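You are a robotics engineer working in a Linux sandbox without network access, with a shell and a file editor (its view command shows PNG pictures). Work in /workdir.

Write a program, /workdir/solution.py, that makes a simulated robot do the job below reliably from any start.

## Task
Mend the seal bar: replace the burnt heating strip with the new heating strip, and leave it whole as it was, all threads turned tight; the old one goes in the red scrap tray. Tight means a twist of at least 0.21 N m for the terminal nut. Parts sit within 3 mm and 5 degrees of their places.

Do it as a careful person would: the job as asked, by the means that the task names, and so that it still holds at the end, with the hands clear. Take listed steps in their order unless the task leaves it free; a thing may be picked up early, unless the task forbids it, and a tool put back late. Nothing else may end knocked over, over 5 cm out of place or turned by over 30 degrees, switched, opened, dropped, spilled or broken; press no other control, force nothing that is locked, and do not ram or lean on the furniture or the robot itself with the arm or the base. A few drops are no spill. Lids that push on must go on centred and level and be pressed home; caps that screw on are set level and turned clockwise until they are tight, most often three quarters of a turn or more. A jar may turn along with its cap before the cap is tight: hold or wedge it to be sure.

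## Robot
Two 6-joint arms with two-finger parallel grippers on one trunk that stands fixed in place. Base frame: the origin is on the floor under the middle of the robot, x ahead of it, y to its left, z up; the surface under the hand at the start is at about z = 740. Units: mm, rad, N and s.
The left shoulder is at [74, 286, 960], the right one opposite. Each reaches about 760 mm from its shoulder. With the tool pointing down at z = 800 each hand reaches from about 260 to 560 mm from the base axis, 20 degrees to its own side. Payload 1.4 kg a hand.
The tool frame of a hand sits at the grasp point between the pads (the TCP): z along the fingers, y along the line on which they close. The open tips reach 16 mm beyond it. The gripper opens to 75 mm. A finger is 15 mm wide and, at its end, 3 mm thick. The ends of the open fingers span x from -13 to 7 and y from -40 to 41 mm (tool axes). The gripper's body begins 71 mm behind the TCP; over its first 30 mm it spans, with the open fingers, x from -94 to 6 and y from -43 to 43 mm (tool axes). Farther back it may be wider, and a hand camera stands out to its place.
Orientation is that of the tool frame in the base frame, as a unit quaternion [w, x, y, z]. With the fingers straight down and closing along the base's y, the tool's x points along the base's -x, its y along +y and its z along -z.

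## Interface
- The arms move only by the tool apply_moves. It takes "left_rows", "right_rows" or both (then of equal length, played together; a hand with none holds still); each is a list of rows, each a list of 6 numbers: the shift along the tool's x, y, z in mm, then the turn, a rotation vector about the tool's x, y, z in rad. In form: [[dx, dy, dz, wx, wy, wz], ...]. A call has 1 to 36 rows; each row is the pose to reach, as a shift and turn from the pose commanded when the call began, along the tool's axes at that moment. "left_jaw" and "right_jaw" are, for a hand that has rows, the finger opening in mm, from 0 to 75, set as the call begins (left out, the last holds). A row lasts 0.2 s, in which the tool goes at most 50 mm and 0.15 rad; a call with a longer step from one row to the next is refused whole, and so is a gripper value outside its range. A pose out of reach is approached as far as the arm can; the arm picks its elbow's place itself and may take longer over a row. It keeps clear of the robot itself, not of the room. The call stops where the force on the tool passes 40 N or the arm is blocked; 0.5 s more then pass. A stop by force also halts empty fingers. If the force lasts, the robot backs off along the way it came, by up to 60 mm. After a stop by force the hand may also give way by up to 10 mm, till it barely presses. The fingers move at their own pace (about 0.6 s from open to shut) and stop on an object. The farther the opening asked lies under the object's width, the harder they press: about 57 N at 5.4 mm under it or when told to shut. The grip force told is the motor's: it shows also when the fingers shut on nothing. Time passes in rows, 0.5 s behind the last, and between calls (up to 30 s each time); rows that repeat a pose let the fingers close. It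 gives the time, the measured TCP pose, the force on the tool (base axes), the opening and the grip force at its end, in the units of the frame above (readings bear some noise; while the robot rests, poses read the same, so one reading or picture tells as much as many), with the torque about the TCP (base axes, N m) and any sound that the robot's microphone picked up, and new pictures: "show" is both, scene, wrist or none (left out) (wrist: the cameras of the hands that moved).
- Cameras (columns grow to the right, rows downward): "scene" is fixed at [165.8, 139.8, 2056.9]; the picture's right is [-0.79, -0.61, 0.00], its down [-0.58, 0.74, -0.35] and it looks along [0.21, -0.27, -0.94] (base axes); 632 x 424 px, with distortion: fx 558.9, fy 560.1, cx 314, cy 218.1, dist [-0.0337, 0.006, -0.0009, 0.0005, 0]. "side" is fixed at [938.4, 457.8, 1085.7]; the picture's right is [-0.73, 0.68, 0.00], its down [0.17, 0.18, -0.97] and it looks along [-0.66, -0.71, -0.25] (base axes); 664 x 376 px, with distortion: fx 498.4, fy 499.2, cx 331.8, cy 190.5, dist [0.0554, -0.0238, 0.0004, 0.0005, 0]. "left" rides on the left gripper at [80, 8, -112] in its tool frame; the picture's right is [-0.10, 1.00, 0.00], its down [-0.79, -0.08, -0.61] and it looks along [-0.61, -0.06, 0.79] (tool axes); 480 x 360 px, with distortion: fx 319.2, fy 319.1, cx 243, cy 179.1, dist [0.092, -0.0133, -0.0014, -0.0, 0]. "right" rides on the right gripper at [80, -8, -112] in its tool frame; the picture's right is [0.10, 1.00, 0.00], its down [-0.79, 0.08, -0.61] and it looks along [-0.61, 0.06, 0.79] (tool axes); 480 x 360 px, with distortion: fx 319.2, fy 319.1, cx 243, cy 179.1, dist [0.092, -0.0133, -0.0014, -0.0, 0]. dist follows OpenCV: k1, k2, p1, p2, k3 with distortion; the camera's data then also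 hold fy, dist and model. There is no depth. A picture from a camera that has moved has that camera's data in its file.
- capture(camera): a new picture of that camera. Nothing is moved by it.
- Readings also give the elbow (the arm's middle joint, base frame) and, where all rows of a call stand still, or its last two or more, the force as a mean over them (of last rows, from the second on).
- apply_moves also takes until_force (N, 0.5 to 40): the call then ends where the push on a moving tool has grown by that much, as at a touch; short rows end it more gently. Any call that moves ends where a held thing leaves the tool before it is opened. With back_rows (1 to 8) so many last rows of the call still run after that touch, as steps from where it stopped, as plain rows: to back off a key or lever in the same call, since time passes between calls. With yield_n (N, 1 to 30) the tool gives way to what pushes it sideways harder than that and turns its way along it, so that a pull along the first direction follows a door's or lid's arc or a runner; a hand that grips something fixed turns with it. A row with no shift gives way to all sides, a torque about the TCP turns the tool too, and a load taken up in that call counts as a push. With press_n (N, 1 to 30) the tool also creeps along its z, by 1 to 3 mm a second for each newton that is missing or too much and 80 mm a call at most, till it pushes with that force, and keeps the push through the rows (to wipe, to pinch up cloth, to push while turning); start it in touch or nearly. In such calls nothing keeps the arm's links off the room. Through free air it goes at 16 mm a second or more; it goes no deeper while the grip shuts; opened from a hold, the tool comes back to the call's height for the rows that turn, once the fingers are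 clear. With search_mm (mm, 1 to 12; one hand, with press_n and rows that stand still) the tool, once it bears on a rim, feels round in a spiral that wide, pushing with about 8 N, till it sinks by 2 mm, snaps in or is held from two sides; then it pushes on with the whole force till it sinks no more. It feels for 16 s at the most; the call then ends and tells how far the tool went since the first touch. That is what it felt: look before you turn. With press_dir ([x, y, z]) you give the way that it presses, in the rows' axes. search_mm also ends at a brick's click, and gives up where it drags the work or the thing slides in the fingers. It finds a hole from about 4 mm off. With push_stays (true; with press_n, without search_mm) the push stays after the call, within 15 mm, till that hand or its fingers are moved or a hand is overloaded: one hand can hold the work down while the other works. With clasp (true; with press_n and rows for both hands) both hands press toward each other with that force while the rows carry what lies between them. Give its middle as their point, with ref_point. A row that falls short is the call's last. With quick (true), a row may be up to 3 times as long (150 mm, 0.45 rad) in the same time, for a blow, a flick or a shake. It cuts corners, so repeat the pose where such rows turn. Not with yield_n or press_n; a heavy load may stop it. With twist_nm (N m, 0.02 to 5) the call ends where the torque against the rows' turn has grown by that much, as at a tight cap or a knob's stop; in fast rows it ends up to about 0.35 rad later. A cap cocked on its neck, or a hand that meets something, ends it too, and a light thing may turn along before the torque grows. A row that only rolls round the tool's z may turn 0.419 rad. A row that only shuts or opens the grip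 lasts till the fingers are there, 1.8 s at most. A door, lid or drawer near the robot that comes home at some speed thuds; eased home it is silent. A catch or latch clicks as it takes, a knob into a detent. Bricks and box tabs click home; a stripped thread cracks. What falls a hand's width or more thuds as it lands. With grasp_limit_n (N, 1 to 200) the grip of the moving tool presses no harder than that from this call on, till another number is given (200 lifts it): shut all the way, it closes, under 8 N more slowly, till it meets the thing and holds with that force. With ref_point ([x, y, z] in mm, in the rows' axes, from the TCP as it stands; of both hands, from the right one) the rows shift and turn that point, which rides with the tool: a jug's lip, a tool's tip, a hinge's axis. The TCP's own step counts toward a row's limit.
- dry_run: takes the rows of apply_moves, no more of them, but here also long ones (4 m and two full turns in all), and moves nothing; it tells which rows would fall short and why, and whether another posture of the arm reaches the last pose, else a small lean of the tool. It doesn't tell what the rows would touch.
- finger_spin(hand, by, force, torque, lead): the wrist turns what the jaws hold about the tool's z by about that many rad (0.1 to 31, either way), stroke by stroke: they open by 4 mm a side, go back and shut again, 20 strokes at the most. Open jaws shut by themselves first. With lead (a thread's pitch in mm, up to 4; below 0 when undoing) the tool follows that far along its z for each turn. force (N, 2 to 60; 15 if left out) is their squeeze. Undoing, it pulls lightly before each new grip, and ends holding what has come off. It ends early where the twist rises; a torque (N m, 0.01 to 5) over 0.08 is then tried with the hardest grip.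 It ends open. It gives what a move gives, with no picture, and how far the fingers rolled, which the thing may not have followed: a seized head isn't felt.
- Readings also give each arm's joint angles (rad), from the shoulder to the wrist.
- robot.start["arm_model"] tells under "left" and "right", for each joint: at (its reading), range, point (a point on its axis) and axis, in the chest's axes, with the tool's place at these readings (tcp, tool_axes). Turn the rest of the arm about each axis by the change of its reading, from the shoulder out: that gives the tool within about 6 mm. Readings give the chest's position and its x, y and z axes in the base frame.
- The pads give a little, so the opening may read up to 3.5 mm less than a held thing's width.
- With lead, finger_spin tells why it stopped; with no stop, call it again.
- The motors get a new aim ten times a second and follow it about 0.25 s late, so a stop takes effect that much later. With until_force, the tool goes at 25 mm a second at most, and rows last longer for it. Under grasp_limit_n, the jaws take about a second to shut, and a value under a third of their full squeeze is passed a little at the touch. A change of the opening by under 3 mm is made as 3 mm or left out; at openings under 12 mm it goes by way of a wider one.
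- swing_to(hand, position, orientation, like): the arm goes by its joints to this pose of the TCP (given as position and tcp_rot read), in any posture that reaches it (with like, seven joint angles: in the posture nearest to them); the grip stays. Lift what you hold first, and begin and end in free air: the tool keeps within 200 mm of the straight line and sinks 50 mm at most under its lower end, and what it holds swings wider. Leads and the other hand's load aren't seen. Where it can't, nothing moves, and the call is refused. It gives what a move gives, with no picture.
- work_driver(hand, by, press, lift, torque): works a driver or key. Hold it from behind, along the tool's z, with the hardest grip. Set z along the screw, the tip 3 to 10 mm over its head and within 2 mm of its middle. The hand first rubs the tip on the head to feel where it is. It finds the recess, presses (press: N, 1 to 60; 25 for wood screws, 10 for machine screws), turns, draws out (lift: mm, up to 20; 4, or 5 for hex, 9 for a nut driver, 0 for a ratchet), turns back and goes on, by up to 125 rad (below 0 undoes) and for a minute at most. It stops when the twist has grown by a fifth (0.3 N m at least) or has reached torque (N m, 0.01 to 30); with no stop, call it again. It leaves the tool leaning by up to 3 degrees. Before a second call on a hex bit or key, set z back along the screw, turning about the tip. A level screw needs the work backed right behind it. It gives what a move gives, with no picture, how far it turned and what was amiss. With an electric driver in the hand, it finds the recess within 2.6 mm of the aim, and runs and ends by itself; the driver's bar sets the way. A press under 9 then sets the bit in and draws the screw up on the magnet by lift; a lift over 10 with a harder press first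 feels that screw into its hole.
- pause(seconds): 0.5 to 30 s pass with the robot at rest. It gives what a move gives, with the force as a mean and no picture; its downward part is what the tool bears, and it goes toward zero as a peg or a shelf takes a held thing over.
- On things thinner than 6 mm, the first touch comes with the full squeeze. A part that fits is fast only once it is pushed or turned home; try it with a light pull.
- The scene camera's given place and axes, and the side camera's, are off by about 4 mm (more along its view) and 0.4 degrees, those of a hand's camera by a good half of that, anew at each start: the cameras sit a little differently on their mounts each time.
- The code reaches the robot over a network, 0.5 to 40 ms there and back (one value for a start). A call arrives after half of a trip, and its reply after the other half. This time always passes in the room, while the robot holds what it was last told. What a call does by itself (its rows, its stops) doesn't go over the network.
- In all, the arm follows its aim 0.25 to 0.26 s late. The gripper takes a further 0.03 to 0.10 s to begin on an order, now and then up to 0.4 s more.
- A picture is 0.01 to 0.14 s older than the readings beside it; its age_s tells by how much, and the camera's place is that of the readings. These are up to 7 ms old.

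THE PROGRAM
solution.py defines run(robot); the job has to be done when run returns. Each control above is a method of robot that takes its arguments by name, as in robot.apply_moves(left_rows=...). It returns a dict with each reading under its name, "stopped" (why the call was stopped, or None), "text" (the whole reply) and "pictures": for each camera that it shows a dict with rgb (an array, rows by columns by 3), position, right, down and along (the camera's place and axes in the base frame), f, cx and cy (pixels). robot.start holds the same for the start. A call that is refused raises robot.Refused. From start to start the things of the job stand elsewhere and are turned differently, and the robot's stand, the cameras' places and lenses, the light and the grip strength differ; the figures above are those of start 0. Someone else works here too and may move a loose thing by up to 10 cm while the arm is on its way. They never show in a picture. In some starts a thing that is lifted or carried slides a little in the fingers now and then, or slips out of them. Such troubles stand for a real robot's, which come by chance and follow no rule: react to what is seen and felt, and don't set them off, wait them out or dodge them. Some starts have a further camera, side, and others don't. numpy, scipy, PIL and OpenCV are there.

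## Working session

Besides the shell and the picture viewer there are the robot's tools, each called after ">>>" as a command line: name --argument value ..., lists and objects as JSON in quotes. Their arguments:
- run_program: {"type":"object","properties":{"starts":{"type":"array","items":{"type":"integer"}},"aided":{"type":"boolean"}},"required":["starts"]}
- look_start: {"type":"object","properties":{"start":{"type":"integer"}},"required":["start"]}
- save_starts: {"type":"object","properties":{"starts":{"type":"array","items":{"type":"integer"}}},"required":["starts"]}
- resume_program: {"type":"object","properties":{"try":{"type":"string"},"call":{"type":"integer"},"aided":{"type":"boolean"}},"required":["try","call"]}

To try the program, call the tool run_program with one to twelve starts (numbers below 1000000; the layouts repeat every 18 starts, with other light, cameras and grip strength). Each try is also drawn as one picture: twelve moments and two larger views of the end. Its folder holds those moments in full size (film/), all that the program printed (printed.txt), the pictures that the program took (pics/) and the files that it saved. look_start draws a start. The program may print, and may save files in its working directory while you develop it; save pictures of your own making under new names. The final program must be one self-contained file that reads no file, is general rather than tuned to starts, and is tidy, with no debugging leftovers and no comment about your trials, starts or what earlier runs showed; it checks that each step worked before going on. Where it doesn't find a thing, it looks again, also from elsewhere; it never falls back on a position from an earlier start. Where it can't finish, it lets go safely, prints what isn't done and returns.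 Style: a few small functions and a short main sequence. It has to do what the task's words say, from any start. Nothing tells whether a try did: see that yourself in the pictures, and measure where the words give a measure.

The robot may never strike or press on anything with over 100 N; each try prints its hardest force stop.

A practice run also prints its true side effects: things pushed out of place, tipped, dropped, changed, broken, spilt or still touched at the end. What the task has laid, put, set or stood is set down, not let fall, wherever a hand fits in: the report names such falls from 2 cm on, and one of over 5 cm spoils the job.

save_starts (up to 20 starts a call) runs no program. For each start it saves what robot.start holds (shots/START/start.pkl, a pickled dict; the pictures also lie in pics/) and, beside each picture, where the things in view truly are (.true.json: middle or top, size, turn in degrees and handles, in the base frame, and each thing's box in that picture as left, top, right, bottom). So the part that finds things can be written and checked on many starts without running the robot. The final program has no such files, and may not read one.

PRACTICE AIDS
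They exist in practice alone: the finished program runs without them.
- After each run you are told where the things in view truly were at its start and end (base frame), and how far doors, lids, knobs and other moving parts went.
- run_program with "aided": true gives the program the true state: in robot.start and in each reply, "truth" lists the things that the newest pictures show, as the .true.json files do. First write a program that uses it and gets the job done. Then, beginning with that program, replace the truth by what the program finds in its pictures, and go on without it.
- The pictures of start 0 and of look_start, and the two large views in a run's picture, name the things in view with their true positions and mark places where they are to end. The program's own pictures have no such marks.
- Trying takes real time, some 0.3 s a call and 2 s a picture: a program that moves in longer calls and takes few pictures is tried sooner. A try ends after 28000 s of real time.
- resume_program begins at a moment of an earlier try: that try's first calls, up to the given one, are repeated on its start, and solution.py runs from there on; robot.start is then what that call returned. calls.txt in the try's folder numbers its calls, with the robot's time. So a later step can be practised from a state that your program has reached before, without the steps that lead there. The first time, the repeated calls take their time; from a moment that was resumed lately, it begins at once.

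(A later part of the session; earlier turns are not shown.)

View /workdir/view/a.png

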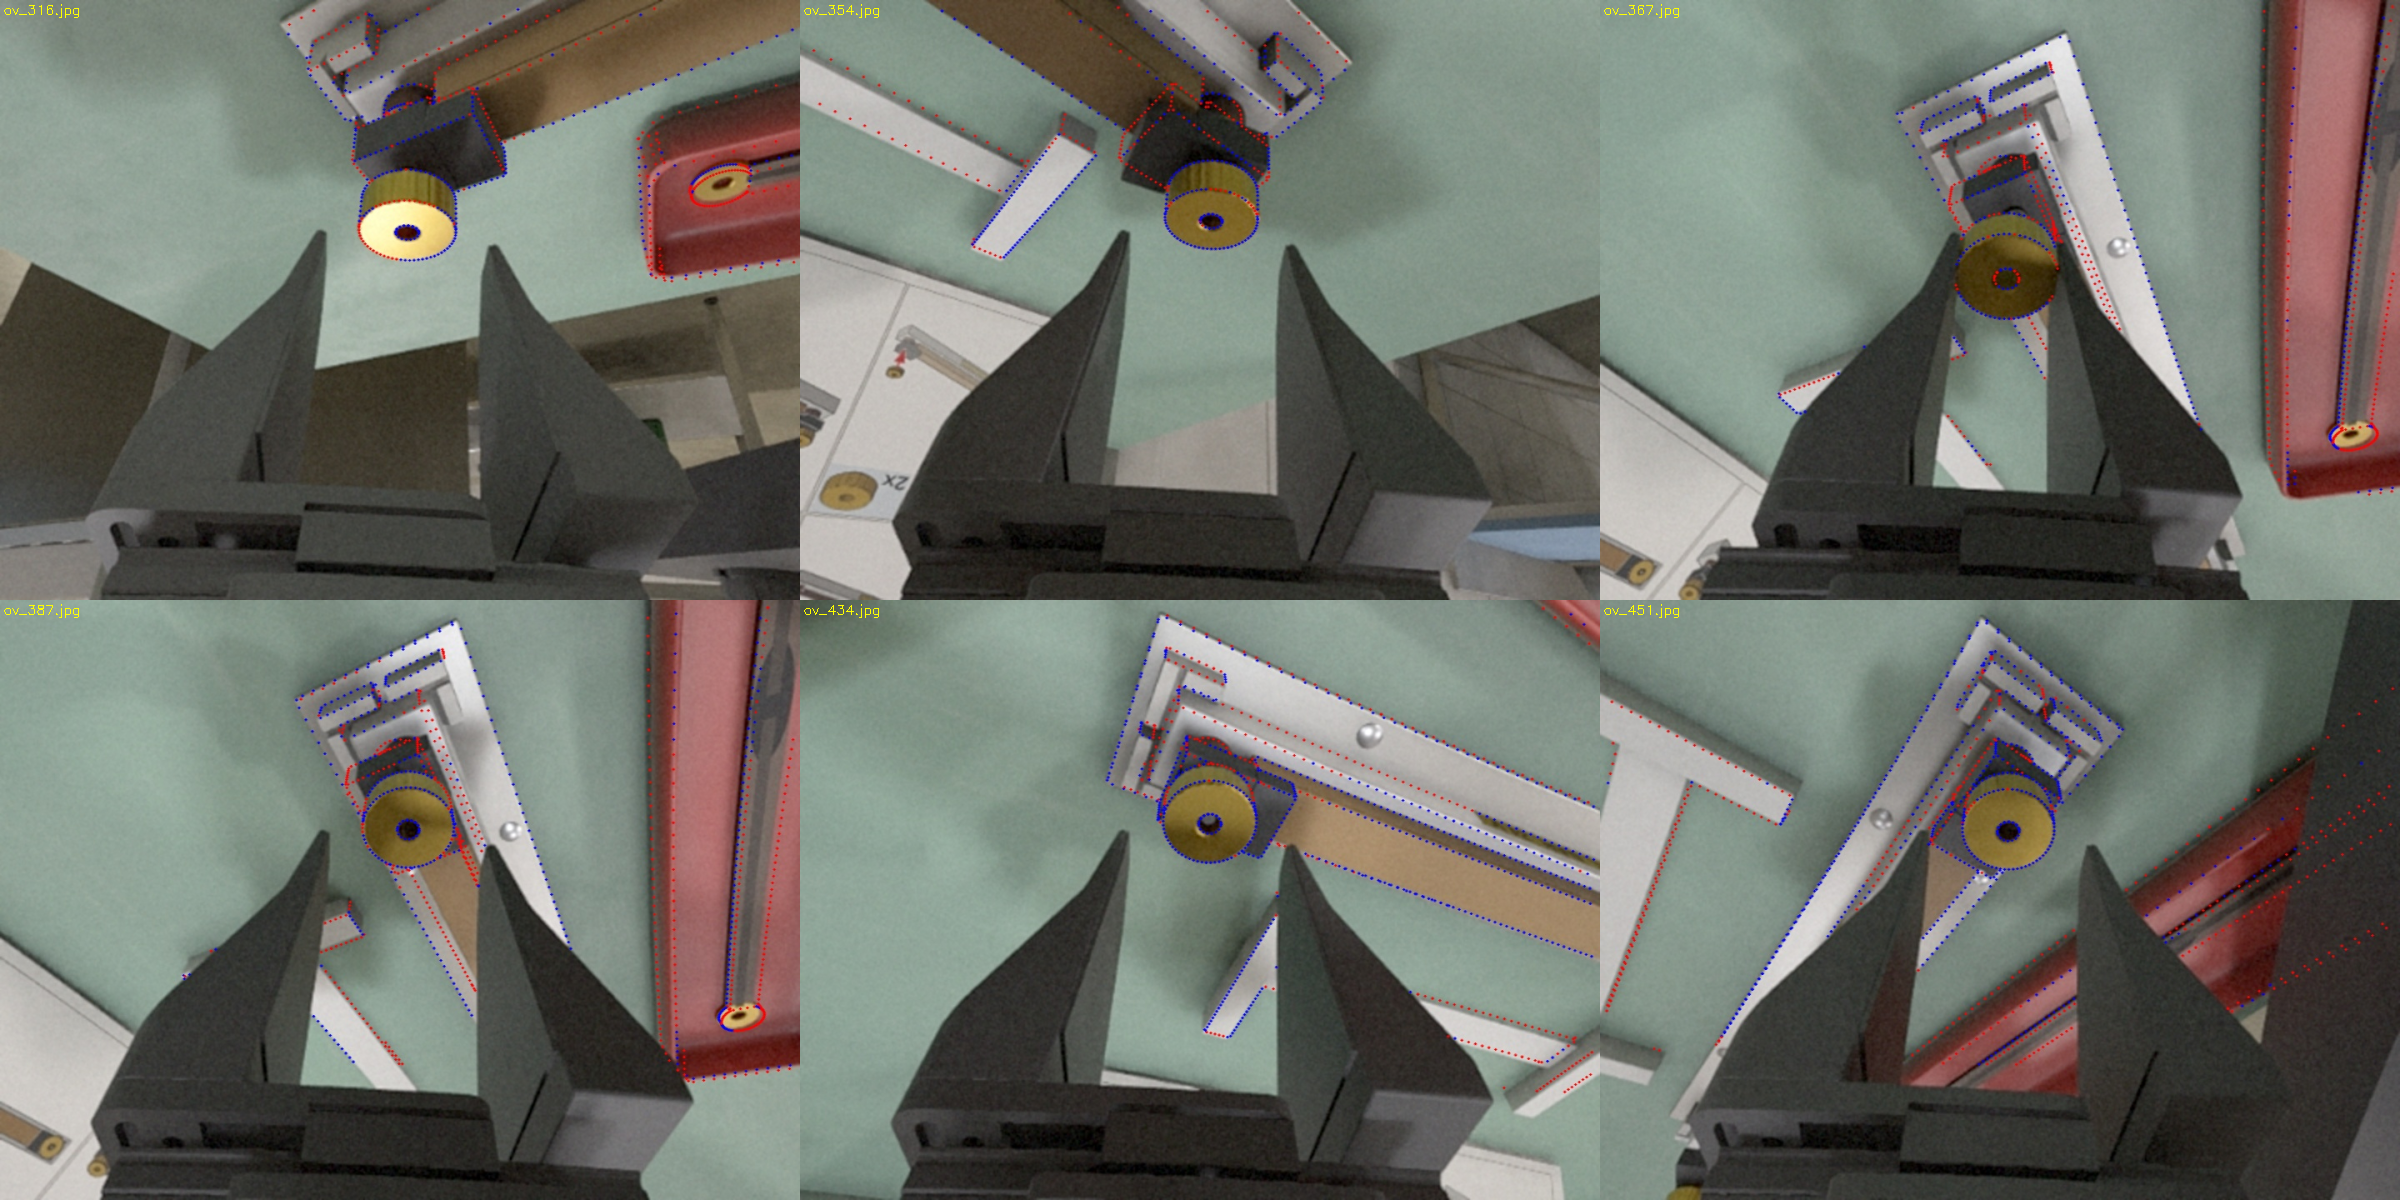

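```bash
cd /workdir/dev && sed -n 1,420p main.py
```

```text
"""Replaces the burnt heating strip of a seal bar.

Every part is known as a small solid model. The scene camera finds the parts roughly. The hand cameras then lay the
models' outlines on their pictures, which tells where a part is, how it sits in the fingers and how far the arm's own
readings are off. Poses are 4 x 4 matrices; lengths are in mm and angles in rad.
"""
from contextlib import suppress
from itertools import chain, product

import cv2
import numpy as np
from numpy.linalg import inv, norm
from scipy.linalg import block_diag
from scipy.ndimage import distance_transform_edt, label
from scipy.spatial import ConvexHull
from scipy.spatial.transform import Rotation

TABLE = 740.0       # height of the bench
BEAM = (185, 880)   # the beam that bears the arms, with some room round it, ends at this x and z
STUD = 158.0        # the two studs stand this far from the middle of the bar
STUD_TOP = 65.0     # heights over the bench: the top of a stud,
SHANK = 54.0        # the shoulder under its thread
CARRY = 90.0        # and the level at which things are carried
CELL = 3.0          # grain of the map of the bench
MAP = np.mgrid[60:820:CELL, -640:500:CELL].transpose(1, 2, 0)
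LEANS = np.radians([0, 12, 22, 30, 38, 45])
NUT_TURNS = 6.0     # turns between a tight nut and a free one, at 1 mm a turn
SEEN = 0.33         # share of its outline by which a part counts as seen,
CLEAR = 0.47        # and as seen clearly
TIGHT = 0.33        # twist (N m) to be read at a tight nut; it includes the friction of the wrist
ATTEMPTS = 6
TAPS = [0.85 * k ** 0.5 * np.array([np.cos(2.4 * k), np.sin(2.4 * k)]) for k in range(28)]    # where to feel for a stud


class Mishap(Exception):
    """A step did not work out."""


# ---------------------------------------------------------------- poses

def pose(p=(0, 0, 0), turn=(0, 0, 0)):
    T = np.eye(4)
    T[:3, :3] = turn if np.shape(turn) == (3, 3) else Rotation.from_rotvec(turn).as_matrix()
    T[:3, 3] = p
    return T


def flat(x=0.0, y=0.0, z=0.0, yaw=0.0):
    c, s = np.cos(yaw), np.sin(yaw)
    return np.array([[c, -s, 0, x], [s, c, 0, y], [0, 0, 1, z], [0, 0, 0, 1.0]])


def pinch(p, heading=0.0, lean=0.0):
    """The tool pose with the fingertips at p, pointing down and leaning so that they point towards the heading."""
    return flat(*p, heading) @ pose(turn=(0, np.pi - lean, 0)) @ flat(1.2 - 6.1 * lean, 0, -14.7)


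def gap(A, B):
    """The shift and turn that lead from pose B to pose A."""
    return np.r_[A[:3, 3] - B[:3, 3], Rotation.from_matrix(A[:3, :3] @ B[:3, :3].T).as_rotvec()]


def nudge(T, v):
    return pose(T[:3, 3] + v[:3], Rotation.from_rotvec(v[3:]).as_matrix() @ T[:3, :3])


def up(T, height):
    return flat(z=height) @ T


def carry(T, points):
    return np.asarray(points, float) @ T[:3, :3].T + T[:3, 3]


def unit(v):
    return v / (norm(v, axis=-1, keepdims=True) + 1e-12)


def levered(v):
    """Maps a small motion about one point to the same motion about the point v away."""
    return np.block([[np.eye(3), np.cross(np.eye(3), v).T], [np.zeros((3, 3)), np.eye(3)]])


def cell_of(p):
    return tuple(np.clip(np.rint((p[:2] - MAP[0, 0]) / CELL), 0, np.array(MAP.shape[:2]) - 1).astype(int))


def leeway(*sigma):
    """The covariance of a pose, from three deviations in mm and three in degrees."""
    return np.diag(np.square(np.multiply(sigma, [1, 1, 1, *[np.pi / 180] * 3]))) + 1e-12 * np.eye(6)


def loose(mm, degrees):
    return leeway(mm, mm, 0.1, 0, 0, degrees)


# ---------------------------------------------------------------- models

GREEN, STEEL, BRASS, BLACK = (105, 135, 115), (150, 150, 150), (140, 105, 25), (35, 36, 38)
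TAN, MICA, BURNT, BROWN, RED = (145, 105, 62), (170, 155, 120), (70, 50, 42), (62, 36, 28), (130, 35, 35)
PLATE = (151, 151, 151)
FLANKS = {BRASS: (90, 85, 25), PLATE: GREEN}    # upright faces of metal mirror the bench


def tone(colour):
    return np.log(np.add(colour, 20.0))


class Solid:
    """A convex body, with points along its edges (place, step to the next one, normals of both faces)."""

    def __init__(self, corners, colour, spacing=3.0):
        hull = ConvexHull(corners)
        self.corners, self.planes = hull.points[hull.vertices], np.unique(hull.equations.round(6), axis=0)
        self.tones = tone(np.where(np.abs(self.planes[:, 2:3]) > 0.5, colour, FLANKS.get(colour, colour)))
        rows = []
        for (i, k), j in np.ndenumerate(hull.neighbors):
            n1, n2 = hull.equations[[i, j], :3]
            if spacing and i < j and n1 @ n2 < 0.9999:
                a, b = hull.points[np.delete(hull.simplices[i], k)]
                count = int(norm(b - a) / spacing) + 1
                rows += [[a + (b - a) * (s + 0.5) / count, (b - a) / count, n1, n2] for s in range(count)]
        self.edges = np.reshape(rows, (-1, 4, 3))


def box(x, y, z, colour, spacing=3.0):
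    return Solid([(a, b, c) for a in x for b in y for c in z], colour, spacing)


def disc(x, radius, z, colour):
    turns = np.linspace(0, 2 * np.pi, 32 if radius > 6 else 16, endpoint=False)
    return Solid([(x + radius * np.cos(a), radius * np.sin(a), c) for a in turns for c in z], colour, 2.0)


def finger(side):
    """Only the tip has edges to be looked for; the rest just hides things."""
    cuts = [(14.7, -7, 0, 2.7), (-8, -26.4, 0.3, 6.7), (-45, -64, 0.3, 21), (-70, -94, -2, 30)]
    rings = [[(x, side * y, z) for x in (4.6, back) for y in (inner, outer)] for z, back, inner, outer in cuts]
    return [Solid(rings[k] + rings[k + 1], BLACK, 0 if k else 1.5) for k in range(3)]


ENDS = (1, -1)
FINGERS = {side: finger(side) for side in ENDS}
PALM = [box((-94, 6), (-70, 70), (-100, -60), BLACK, 0)]
JIG = [box((-189.7, 189.7), (-33.5, 33.5), (0, 4), PLATE, 5)] + [
    box(np.multiply(a, x), np.multiply(b, y), (4, 18.7), STEEL)
    for a in ENDS for b in ENDS for x, y in (((161.5, 179), (19.5, 25.1)), ((179, 184.2), (2.5, 25.1)))]
BAR = [box((-175, 175), (-15.8, 15.8), (4, 26), STEEL, 4), box((-148, 148), (-3.5, 3.5), (26, 36), BROWN, 4)] + [
    disc(a * STUD, *rest) for a in ENDS
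    for rest in ((10, (26, 36), BROWN), (2.95, (36, STUD_TOP), STEEL))]
EYELETS = [disc(a * STUD, 11, (0.5, 3.6), BRASS) for a in ENDS]
NEW_STRIP, OLD_STRIP = ([box((-148.5, 148.5), (-7, 7), (0, 4), colour, 4)] + EYELETS for colour in (MICA, BURNT))
COVER = [box((-144, 144), (-10.9, 10.9), (13, 16), TAN)] + [box((-144, 144), (a * 8, a * 10.9), (0, 13), TAN) for a in ENDS]
CLAMP = [box((-13, 13), (-13, 13), (0, 14), BLACK, 2), box((13, 26), (-13, 13), (3.5, 14), BLACK, 2)]
NUT = [disc(0, 14.04, (5, 16), BRASS), disc(0, 7, (0, 5), BRASS), disc(0, 3.4, (15.95, 16.02), (55, 52, 20))]
REST = [box((-102, 102), (-13, 13), (0, 3), PLATE, 5)] + [box((a * 102, a * 118), (-50, 50), (0, 14), PLATE) for a in ENDS]
TRAY = [box((-186, 186), (-39, 39), (0, 4), RED, 0)] + [
    box(np.multiply(a, x), np.multiply(a, y), (0, 25), RED, 6)
    for a in ENDS for x, y in (((-184, 184), (38, 41.5)), ((186, 189.5), (-36, 36)))]


class Part:
    """A thing and its place. `turns` are the yaws at which it looks the same, `grips` the points and headings at which
    the fingertips may hold it, `seat` its place on the bar, `rims` the levels at which it may catch on the way there and
    `tail` the distance to the end of a long part."""

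    def __init__(self, name, solids, place=None, turns=2, width=0.0, grips=(), seat=np.eye(4), rims=(), tail=0.0):
        self.name, self.solids, self.place = name, solids, place
        self.width, self.grips, self.seat, self.tail = width, grips, seat, tail
        self.rims = np.subtract(rims, seat[2, 3])
        self.turns = [flat(yaw=2 * np.pi * k / turns) for k in range(turns)]
        self.lay, self.refuge, self.lost = None, None, False    # where it last lay and where it can be set down

    def moved(self, motion):
        return Part(self.name, self.solids, motion @ self.place)


# ---------------------------------------------------------------- seeing

class View:
    """A picture and the place of its camera."""

    def __init__(self, pic, place=None):
        self.pic, self.rgb, self.f, self.slopes = pic, pic["rgb"].astype(np.float32), pic["f"], {}
        axes = Rotation.from_matrix(np.column_stack([pic["right"], pic["down"], pic["along"]])).as_matrix()
        self.place = pose(pic["position"], axes) if place is None else place

    def pixels(self, xy):
        k1, k2, p1, p2, k3 = self.pic.get("dist", np.zeros(5))
        x, y = xy[..., 0], xy[..., 1]
        r2 = np.minimum(x * x + y * y, 1.5)
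        k = 1 + r2 * (k1 + r2 * (k2 + r2 * k3))
        u = x * k + 2 * p1 * x * y + p2 * (r2 + 2 * x * x)
        v = y * k + 2 * p2 * x * y + p1 * (r2 + 2 * y * y)
        return np.stack([self.f * u + self.pic["cx"], self.pic.get("fy", self.f) * v + self.pic["cy"]], -1)

    def shows(self, xy):
        px = self.pixels(xy)
        return ((px > 3) & (px < np.array(self.rgb.shape[1::-1]) - 4)).all(-1)

    def sample(self, image, xy):
        return cv2.remap(image, self.pixels(xy).astype(np.float32), None, cv2.INTER_LINEAR)

    def slope(self, blur):
        """The colour gradients along columns and rows, relative to the brightness round about."""
        if blur not in self.slopes:
            smooth = cv2.GaussianBlur(self.rgb, (0, 0), blur)
            level = cv2.GaussianBlur(self.rgb, (0, 0), 3 + 1.5 * blur) + 0.18 * self.rgb.mean()
            gain = 2.5 * np.hypot(blur, 1.0) / 8
            self.slopes[blur] = [cv2.Sobel(smooth, cv2.CV_32F, *d) * gain / level for d in ((1, 0), (0, 1))]
        return self.slopes[blur]

    def from_above(self, z):
        """The picture laid out on the map at the level z, in tones relative to the bench's green; nan where unseen."""
        c = carry(inv(self.place), np.insert(MAP, 2, z, axis=2))
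        xy = c[..., :2] / np.maximum(c[..., 2:], 1)
        rgb, shown = self.sample(cv2.GaussianBlur(self.rgb, (0, 0), 0.7), xy), self.shows(xy)
        greenness = 3 * rgb[..., 1] - 2 * rgb[..., 0] - rgb[..., 2]
        bench = np.median(rgb[shown & (greenness >= np.percentile(greenness[shown], 80))], axis=0)
        return np.where(shown[..., None], tone(rgb * np.divide(GREEN, bench)) - tone(GREEN), np.nan)


def cast(camera, parts, xy):
    """The depth, tone and normal of what the rays through xy meet first."""
    rays = np.c_[xy, np.ones(len(xy))]
    depth, tones, normal = np.full(len(xy), 1e5), np.tile(tone(GREEN), (len(xy), 1)), np.zeros((len(xy), 3))
    for part in parts:
        T = inv(camera) @ part.place
        for solid in part.solids:
            c, hit = carry(T, solid.corners), np.arange(len(xy))
            if c[:, 2].min() > 1:
                span = c[:, :2] / c[:, 2:]
                hit = np.flatnonzero(((xy >= span.min(0)) & (xy <= span.max(0))).all(1))
            n = solid.planes[:, :3] @ T[:3, :3].T
            rate = rays[hit] @ n.T + 1e-12
            t = (n @ T[:3, 3] - solid.planes[:, 3]) / rate
            entries = np.where(rate < 0, t, -np.inf)
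            enter = entries.max(1)
            good = (enter < np.where(rate > 0, t, np.inf).min(1)) & (enter > 0) & (enter < depth[hit])
            hit, face = hit[good], entries.argmax(1)[good]
            depth[hit], tones[hit], normal[hit] = enter[good], solid.tones[face], n[face]
    return depth, tones, normal


class Outline:
    """The points on the edges of the movers that a view should show, with the change of colour expected at each."""

    def __init__(self, view, movers, others):
        rows = []
        for part in movers:
            T = inv(view.place) @ part.place
            rows.append(np.concatenate([solid.edges for solid in part.solids]) @ T[:3, :3].T)
            rows[-1][:, 0] += T[:3, 3]
        P, along, n1, n2 = np.concatenate(rows).transpose(1, 0, 2)
        front1, front2 = (P * n1).sum(1) < 0, (P * n2).sum(1) < 0
        keep = np.where((n1 * n2).sum(1) < 0.85, front1 | front2, front1 != front2) & (P[:, 2] > 30)
        keep[keep] = view.shows(P[keep, :2] / P[keep, 2:])
        P, along = P[keep], along[keep]
        xy = P[:, :2] / P[:, 2:]
        step = (along[:, :2] - xy * along[:, 2:]) / P[:, 2:] * view.f
        across = unit(step[:, ::-1] * [1, -1])
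        rays = np.concatenate([xy + across * s / view.f for s in (0, -1.5, 1.5)])
        depth, tones, normal = (np.split(a, 3) for a in cast(view.place, movers + others, rays))
        change = tones[2] - tones[1]
        crease = np.abs(change).max(1) < 0.01
        keep = (depth[0] > P[:, 2] - 0.3) & (~crease | (norm(np.cross(normal[1], normal[2]), axis=1) > 0.7))
        seek = unit(np.where(crease[:, None], 1.0, change - 0.8 * change.mean(1, keepdims=True)))
        contrast = np.where(crease, 0.35, 0.6 * (seek * change).sum(1))
        weight = np.minimum(norm(step, axis=1) / 5, 1) * np.where(crease, 0.4, np.minimum(contrast / 0.25, 1))
        self.view, self.P, self.xy, self.across, self.crease = view, P[keep], xy[keep], across[keep], crease[keep]
        self.seek, self.weight = (seek / np.maximum(contrast, 0.05)[:, None])[keep], weight[keep]

    def match(self, xy, blur, pick=slice(None)):
        """How much of the expected change the picture has at xy (guesses by points by 2)."""
        slopes = (self.view.sample(image, xy) for image in self.view.slope(blur))
        r = sum(np.einsum("hnc,nc->hn", s, (self.seek * self.across[:, [k]])[pick].astype(np.float32)) for k, s in enumerate(slopes))
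        return np.where(self.crease[pick], np.abs(r), r)

    def motion(self, frame):
        """How the points move in the picture with shifts along and turns about the axes of the frame."""
        F = inv(self.view.place) @ frame
        axes, lever = F[:3, :3].T, self.P - F[:3, 3]
        d = np.stack([np.broadcast_to(a, lever.shape) for a in axes] + [np.cross(a, lever) for a in axes])
        return (d[..., :2] - self.xy * d[..., 2:]) / self.P[:, 2:]

    def measure(self, reach):
        """For each point, the pixels to the nearest fitting edge of the picture and how clear that edge is."""
        s = np.arange(-reach, reach + 0.1, 0.5)
        r = self.match(self.xy + s[:, None, None] * self.across / self.view.f, 0.7)
        peak = (r[1:-1] >= r[:-2]) & (r[1:-1] > r[2:])
        worth = np.where(peak, np.tanh(r[1:-1]), 0) * np.exp(-1.1 * (s[1:-1, None] / reach) ** 2)
        k, i = worth.argmax(0) + 1, np.arange(len(self.xy))
        a, b, c = r[k - 1, i], r[k, i], r[k + 1, i]
        offset = s[k] + 0.25 * np.clip((a - c) / np.minimum(a - 2 * b + c, -1e-6), -1, 1)
        return offset, np.where(worth.max(0) > 0, np.clip(1.5 * np.tanh(b) - 0.3, 0, 1), 0)

    def guess(self, frame, root, tries):
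        """The best of many random motions, refined on ever sharper pictures."""
        rng = np.random.default_rng(0)
        pick = rng.permutation(len(self.P))[:250]
        J, weight = np.tensordot(root.T, self.motion(frame)[:, pick], 1), self.weight[pick]
        pull = (J * self.across[pick]).sum(2) * self.view.f
        guesses = np.r_[np.zeros((1, 6)), rng.normal(size=(tries, 6)) * 1.2]
        for blur, scatter in ((3, 5), (3, 3), (3, 2), (1.5, 1.5), (1.5, 1), (1.5, 0.7), (0.7, 0.5), (0.7, 0.5)):
            r = np.tanh(np.maximum(self.match(self.xy[pick] + np.tensordot(guesses, J, 1), blur, pick), -0.2))
            score = r @ weight / weight.sum() - (0.003 + 0.6 / self.weight.sum()) * (guesses ** 2).sum(1)
            best = guesses[np.argsort(-score)[:30]]
            spread = np.linalg.cholesky(inv(pull @ pull.T / len(pick) * 4 / scatter ** 2 + np.eye(6) * 5 / scatter))
            guesses = np.r_[best, np.repeat(best, 15, 0) + rng.normal(size=(450, 6)) @ spread.T]
        return root @ best[0]


def fit(view, movers, others, frame, doubt, tries=600):
    """Lays the outline of the movers on the picture, within the doubt about their pose along the axes of the frame.
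    Gives the motion that does it, the share of the outline that was found and what that tells about the pose."""
    x, prior = np.zeros(6), inv(doubt)
    for reach in [0, 0] * (tries > 0) + [4, 3, 2.5, 2.5]:
        motion, here = frame @ pose(x[:3], x[3:]) @ inv(frame), frame @ pose(x[:3])
        outline = Outline(view, [part.moved(motion) for part in movers], others)
        if outline.weight.sum() < 6:
            return np.eye(4), 0.0, np.zeros((6, 6))
        if not reach:
            x += outline.guess(here, np.linalg.cholesky(doubt) * (0.4 if x.any() else 1), tries)
            continue
        offset, clear = outline.measure(reach)
        J, step = (outline.motion(here) * outline.across).sum(2).T * view.f, np.zeros(6)
        for _ in range(6):
            w = outline.weight * clear / (1 + ((offset - J @ step) / (reach / 4)) ** 2)
            info = J.T @ (J * w[:, None])
            step = np.linalg.solve(info + prior, J.T @ (w * offset) - prior @ x)
        x += step
    share = outline.weight @ (clear * (np.abs(offset - J @ step) < 1.2)) / (outline.weight.sum() + 2)
    return frame @ pose(x[:3], x[3:]) @ inv(frame), share, info


def likely_places(view, movers, allowed):
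    """Some places for the first mover, in the allowed cells of the map, at which a drawing of all the movers is most
    like the picture; each comes with its likeness."""
    origin = movers[0].place[:3, 3]
    corners = np.concatenate([carry(part.place, solid.corners) for part in movers for solid in part.solids])
    size = int(norm(corners - origin, axis=1).max() / CELL) + 6
    grid = (np.indices((2 * size + 1,) * 2) - size) * CELL
    depth, tones, _ = cast(pose(origin + [0, 0, 5000], (np.pi, 0, 0)), movers, grid.reshape(2, -1).T * [1, -1] / 5000)
    empty, by_hue = (depth > 1e4).reshape(grid.shape[1:]), np.eye(3) - 0.2
    drawing = np.dstack([(tones - tone(GREEN)).reshape(*empty.shape, 3) @ by_hue, distance_transform_edt(empty) < 3])
    drawing = cv2.GaussianBlur(np.float32(drawing), (0, 0), 0.7)
    seen = np.nan_to_num(view.from_above(origin[2] + 5000 - np.median(depth[depth < 1e4]))) @ by_hue
    seen = np.float32(np.dstack([seen, (seen ** 2).sum(2)]))
    best, yaws = np.zeros((2, *MAP.shape[:2]))
    for yaw in np.arange(0, 2 * np.pi / len(movers[0].turns), 2.0 / size):
        turned = cv2.warpAffine(drawing, cv2.getRotationMatrix2D((size, size), np.degrees(yaw), 1), empty.shape)
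        sums = [cv2.filter2D(seen[..., k], -1, turned[..., k]) for k in range(4)]
        likeness = allowed * 2 * sum(sums[:3]) / (sums[3] + (turned[..., :3] ** 2).sum())
        yaws[likeness > best], best = yaw, np.maximum(best, likeness)
    for _ in range(4):
        cell = np.unravel_index(best.argmax(), best.shape)
        if best[cell] > 0.35:
            yield best[cell], flat(*MAP[cell], 0, yaws[cell]) @ flat(*-origin[:2]) @ movers[0].place
        best[norm(MAP - MAP[cell], axis=2) < 20] = 0


def search(view, movers, others, allowed):
    """How surely the picture shows the movers anywhere in the allowed cells, and the motion that brings them there."""
    found = [(0.0, np.eye(4))]
    for likeness, place in likely_places(view, movers, allowed):
        rough = place @ inv(movers[0].place)
        fine, share, _ = fit(view, [part.moved(rough) for part in movers], others, pose(place[:3, 3]), loose(6, 1.5))
        found.append(((likeness + share) / 2, fine @ rough))
    return max(found, key=lambda f: f[0])


# ---------------------------------------------------------------- the arms

class Errors:
    """Learns from sightings how far a hand truly is from where it is read: a Gaussian process over offsets of the
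    joints, which change with the posture and partly with each move, and over an offset of the whole stand."""
    FIXED = np.r_[np.radians([1, 1, 1, 2, 2.5, 3]), 8, 8, 4, np.radians([0.1, 0.1, 1])] ** 2
    BY_POSTURE = np.r_[np.radians([0.15, 0.3, 0.3, 0.4, 0.4, 0.4]), np.zeros(6)] ** 2
    PASSING = np.r_[np.radians([0.1, 0.08, 0.08, 0.15, 0.25, 0.25]), np.zeros(6)] ** 2

    def __init__(self):
        self.states, self.errors, self.noises = [np.zeros((0, 6)), np.zeros(0), np.zeros((0, 6, 12))], [], []
        self.inverse, self.weights = np.zeros((0, 0)), np.zeros(0)

    def kinship(self, a, b):
        apart = ((a[0][:, None] - b[0]) ** 2).sum(2)[..., None]
        fresh = 0.7 ** np.abs(a[1][:, None] - b[1])[..., None]
        shared = self.FIXED + self.BY_POSTURE * np.exp(-apart) + self.PASSING * np.exp(-10 * apart) * fresh
        blocks = (a[2][:, None] * shared[:, :, None]) @ b[2].transpose(0, 2, 1)
        return blocks.transpose(0, 2, 1, 3).reshape(6 * len(a[0]), 6 * len(b[0]))

    def mean(self, state):
        return self.kinship(state, self.states) @ self.weights

    def doubt(self, state):
        k = self.kinship(state, self.states)
        return self.kinship(state, state) - k @ self.inverse @ k.T

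    def learn(self, state, error, noise):
        self.states = [np.concatenate(pair)[-120:] for pair in zip(self.states, state)]
        self.errors, self.noises = [*self.errors, error][-120:], [*self.noises, noise][-120:]
        self.inverse = inv(self.kinship(self.states, self.states) + block_diag(*self.noises))
        self.weights = self.inverse @ np.concatenate(self.errors)


class Arm:
    """One arm. Its goals are true poses of the tool; it allows for the errors of its readings and for friction."""
    JOINTS = [0, 1, 3, 4, 5, 6]
    PLAY = 0.003    # backlash of the first joint

    def __init__(self, robot, side, waiting):
        start, model = robot.start, robot.start["arm_model"][side]
        chest = pose(start["chest position"], Rotation.from_matrix(np.transpose(start["chest axes"])).as_matrix())
        self.robot, self.side, self.waiting = robot, side, waiting
        self.zero, self.limits, axes, points = (np.array(model[k])[self.JOINTS] for k in ("at", "range", "axis", "point"))
        self.axes, self.points = unit(axes @ chest[:3, :3].T), carry(chest, points)
        self.tool = chest @ pose(model["tcp"], Rotation.from_matrix(np.transpose(model["tool_axes"])).as_matrix())
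        self.errors, self.moves, self.bias, self.link = Errors(), 0, np.zeros(6), self.zero[0]
        self.load = self.hold = self.gripped = self.aside = None
        self.aim = self.read(start)
```

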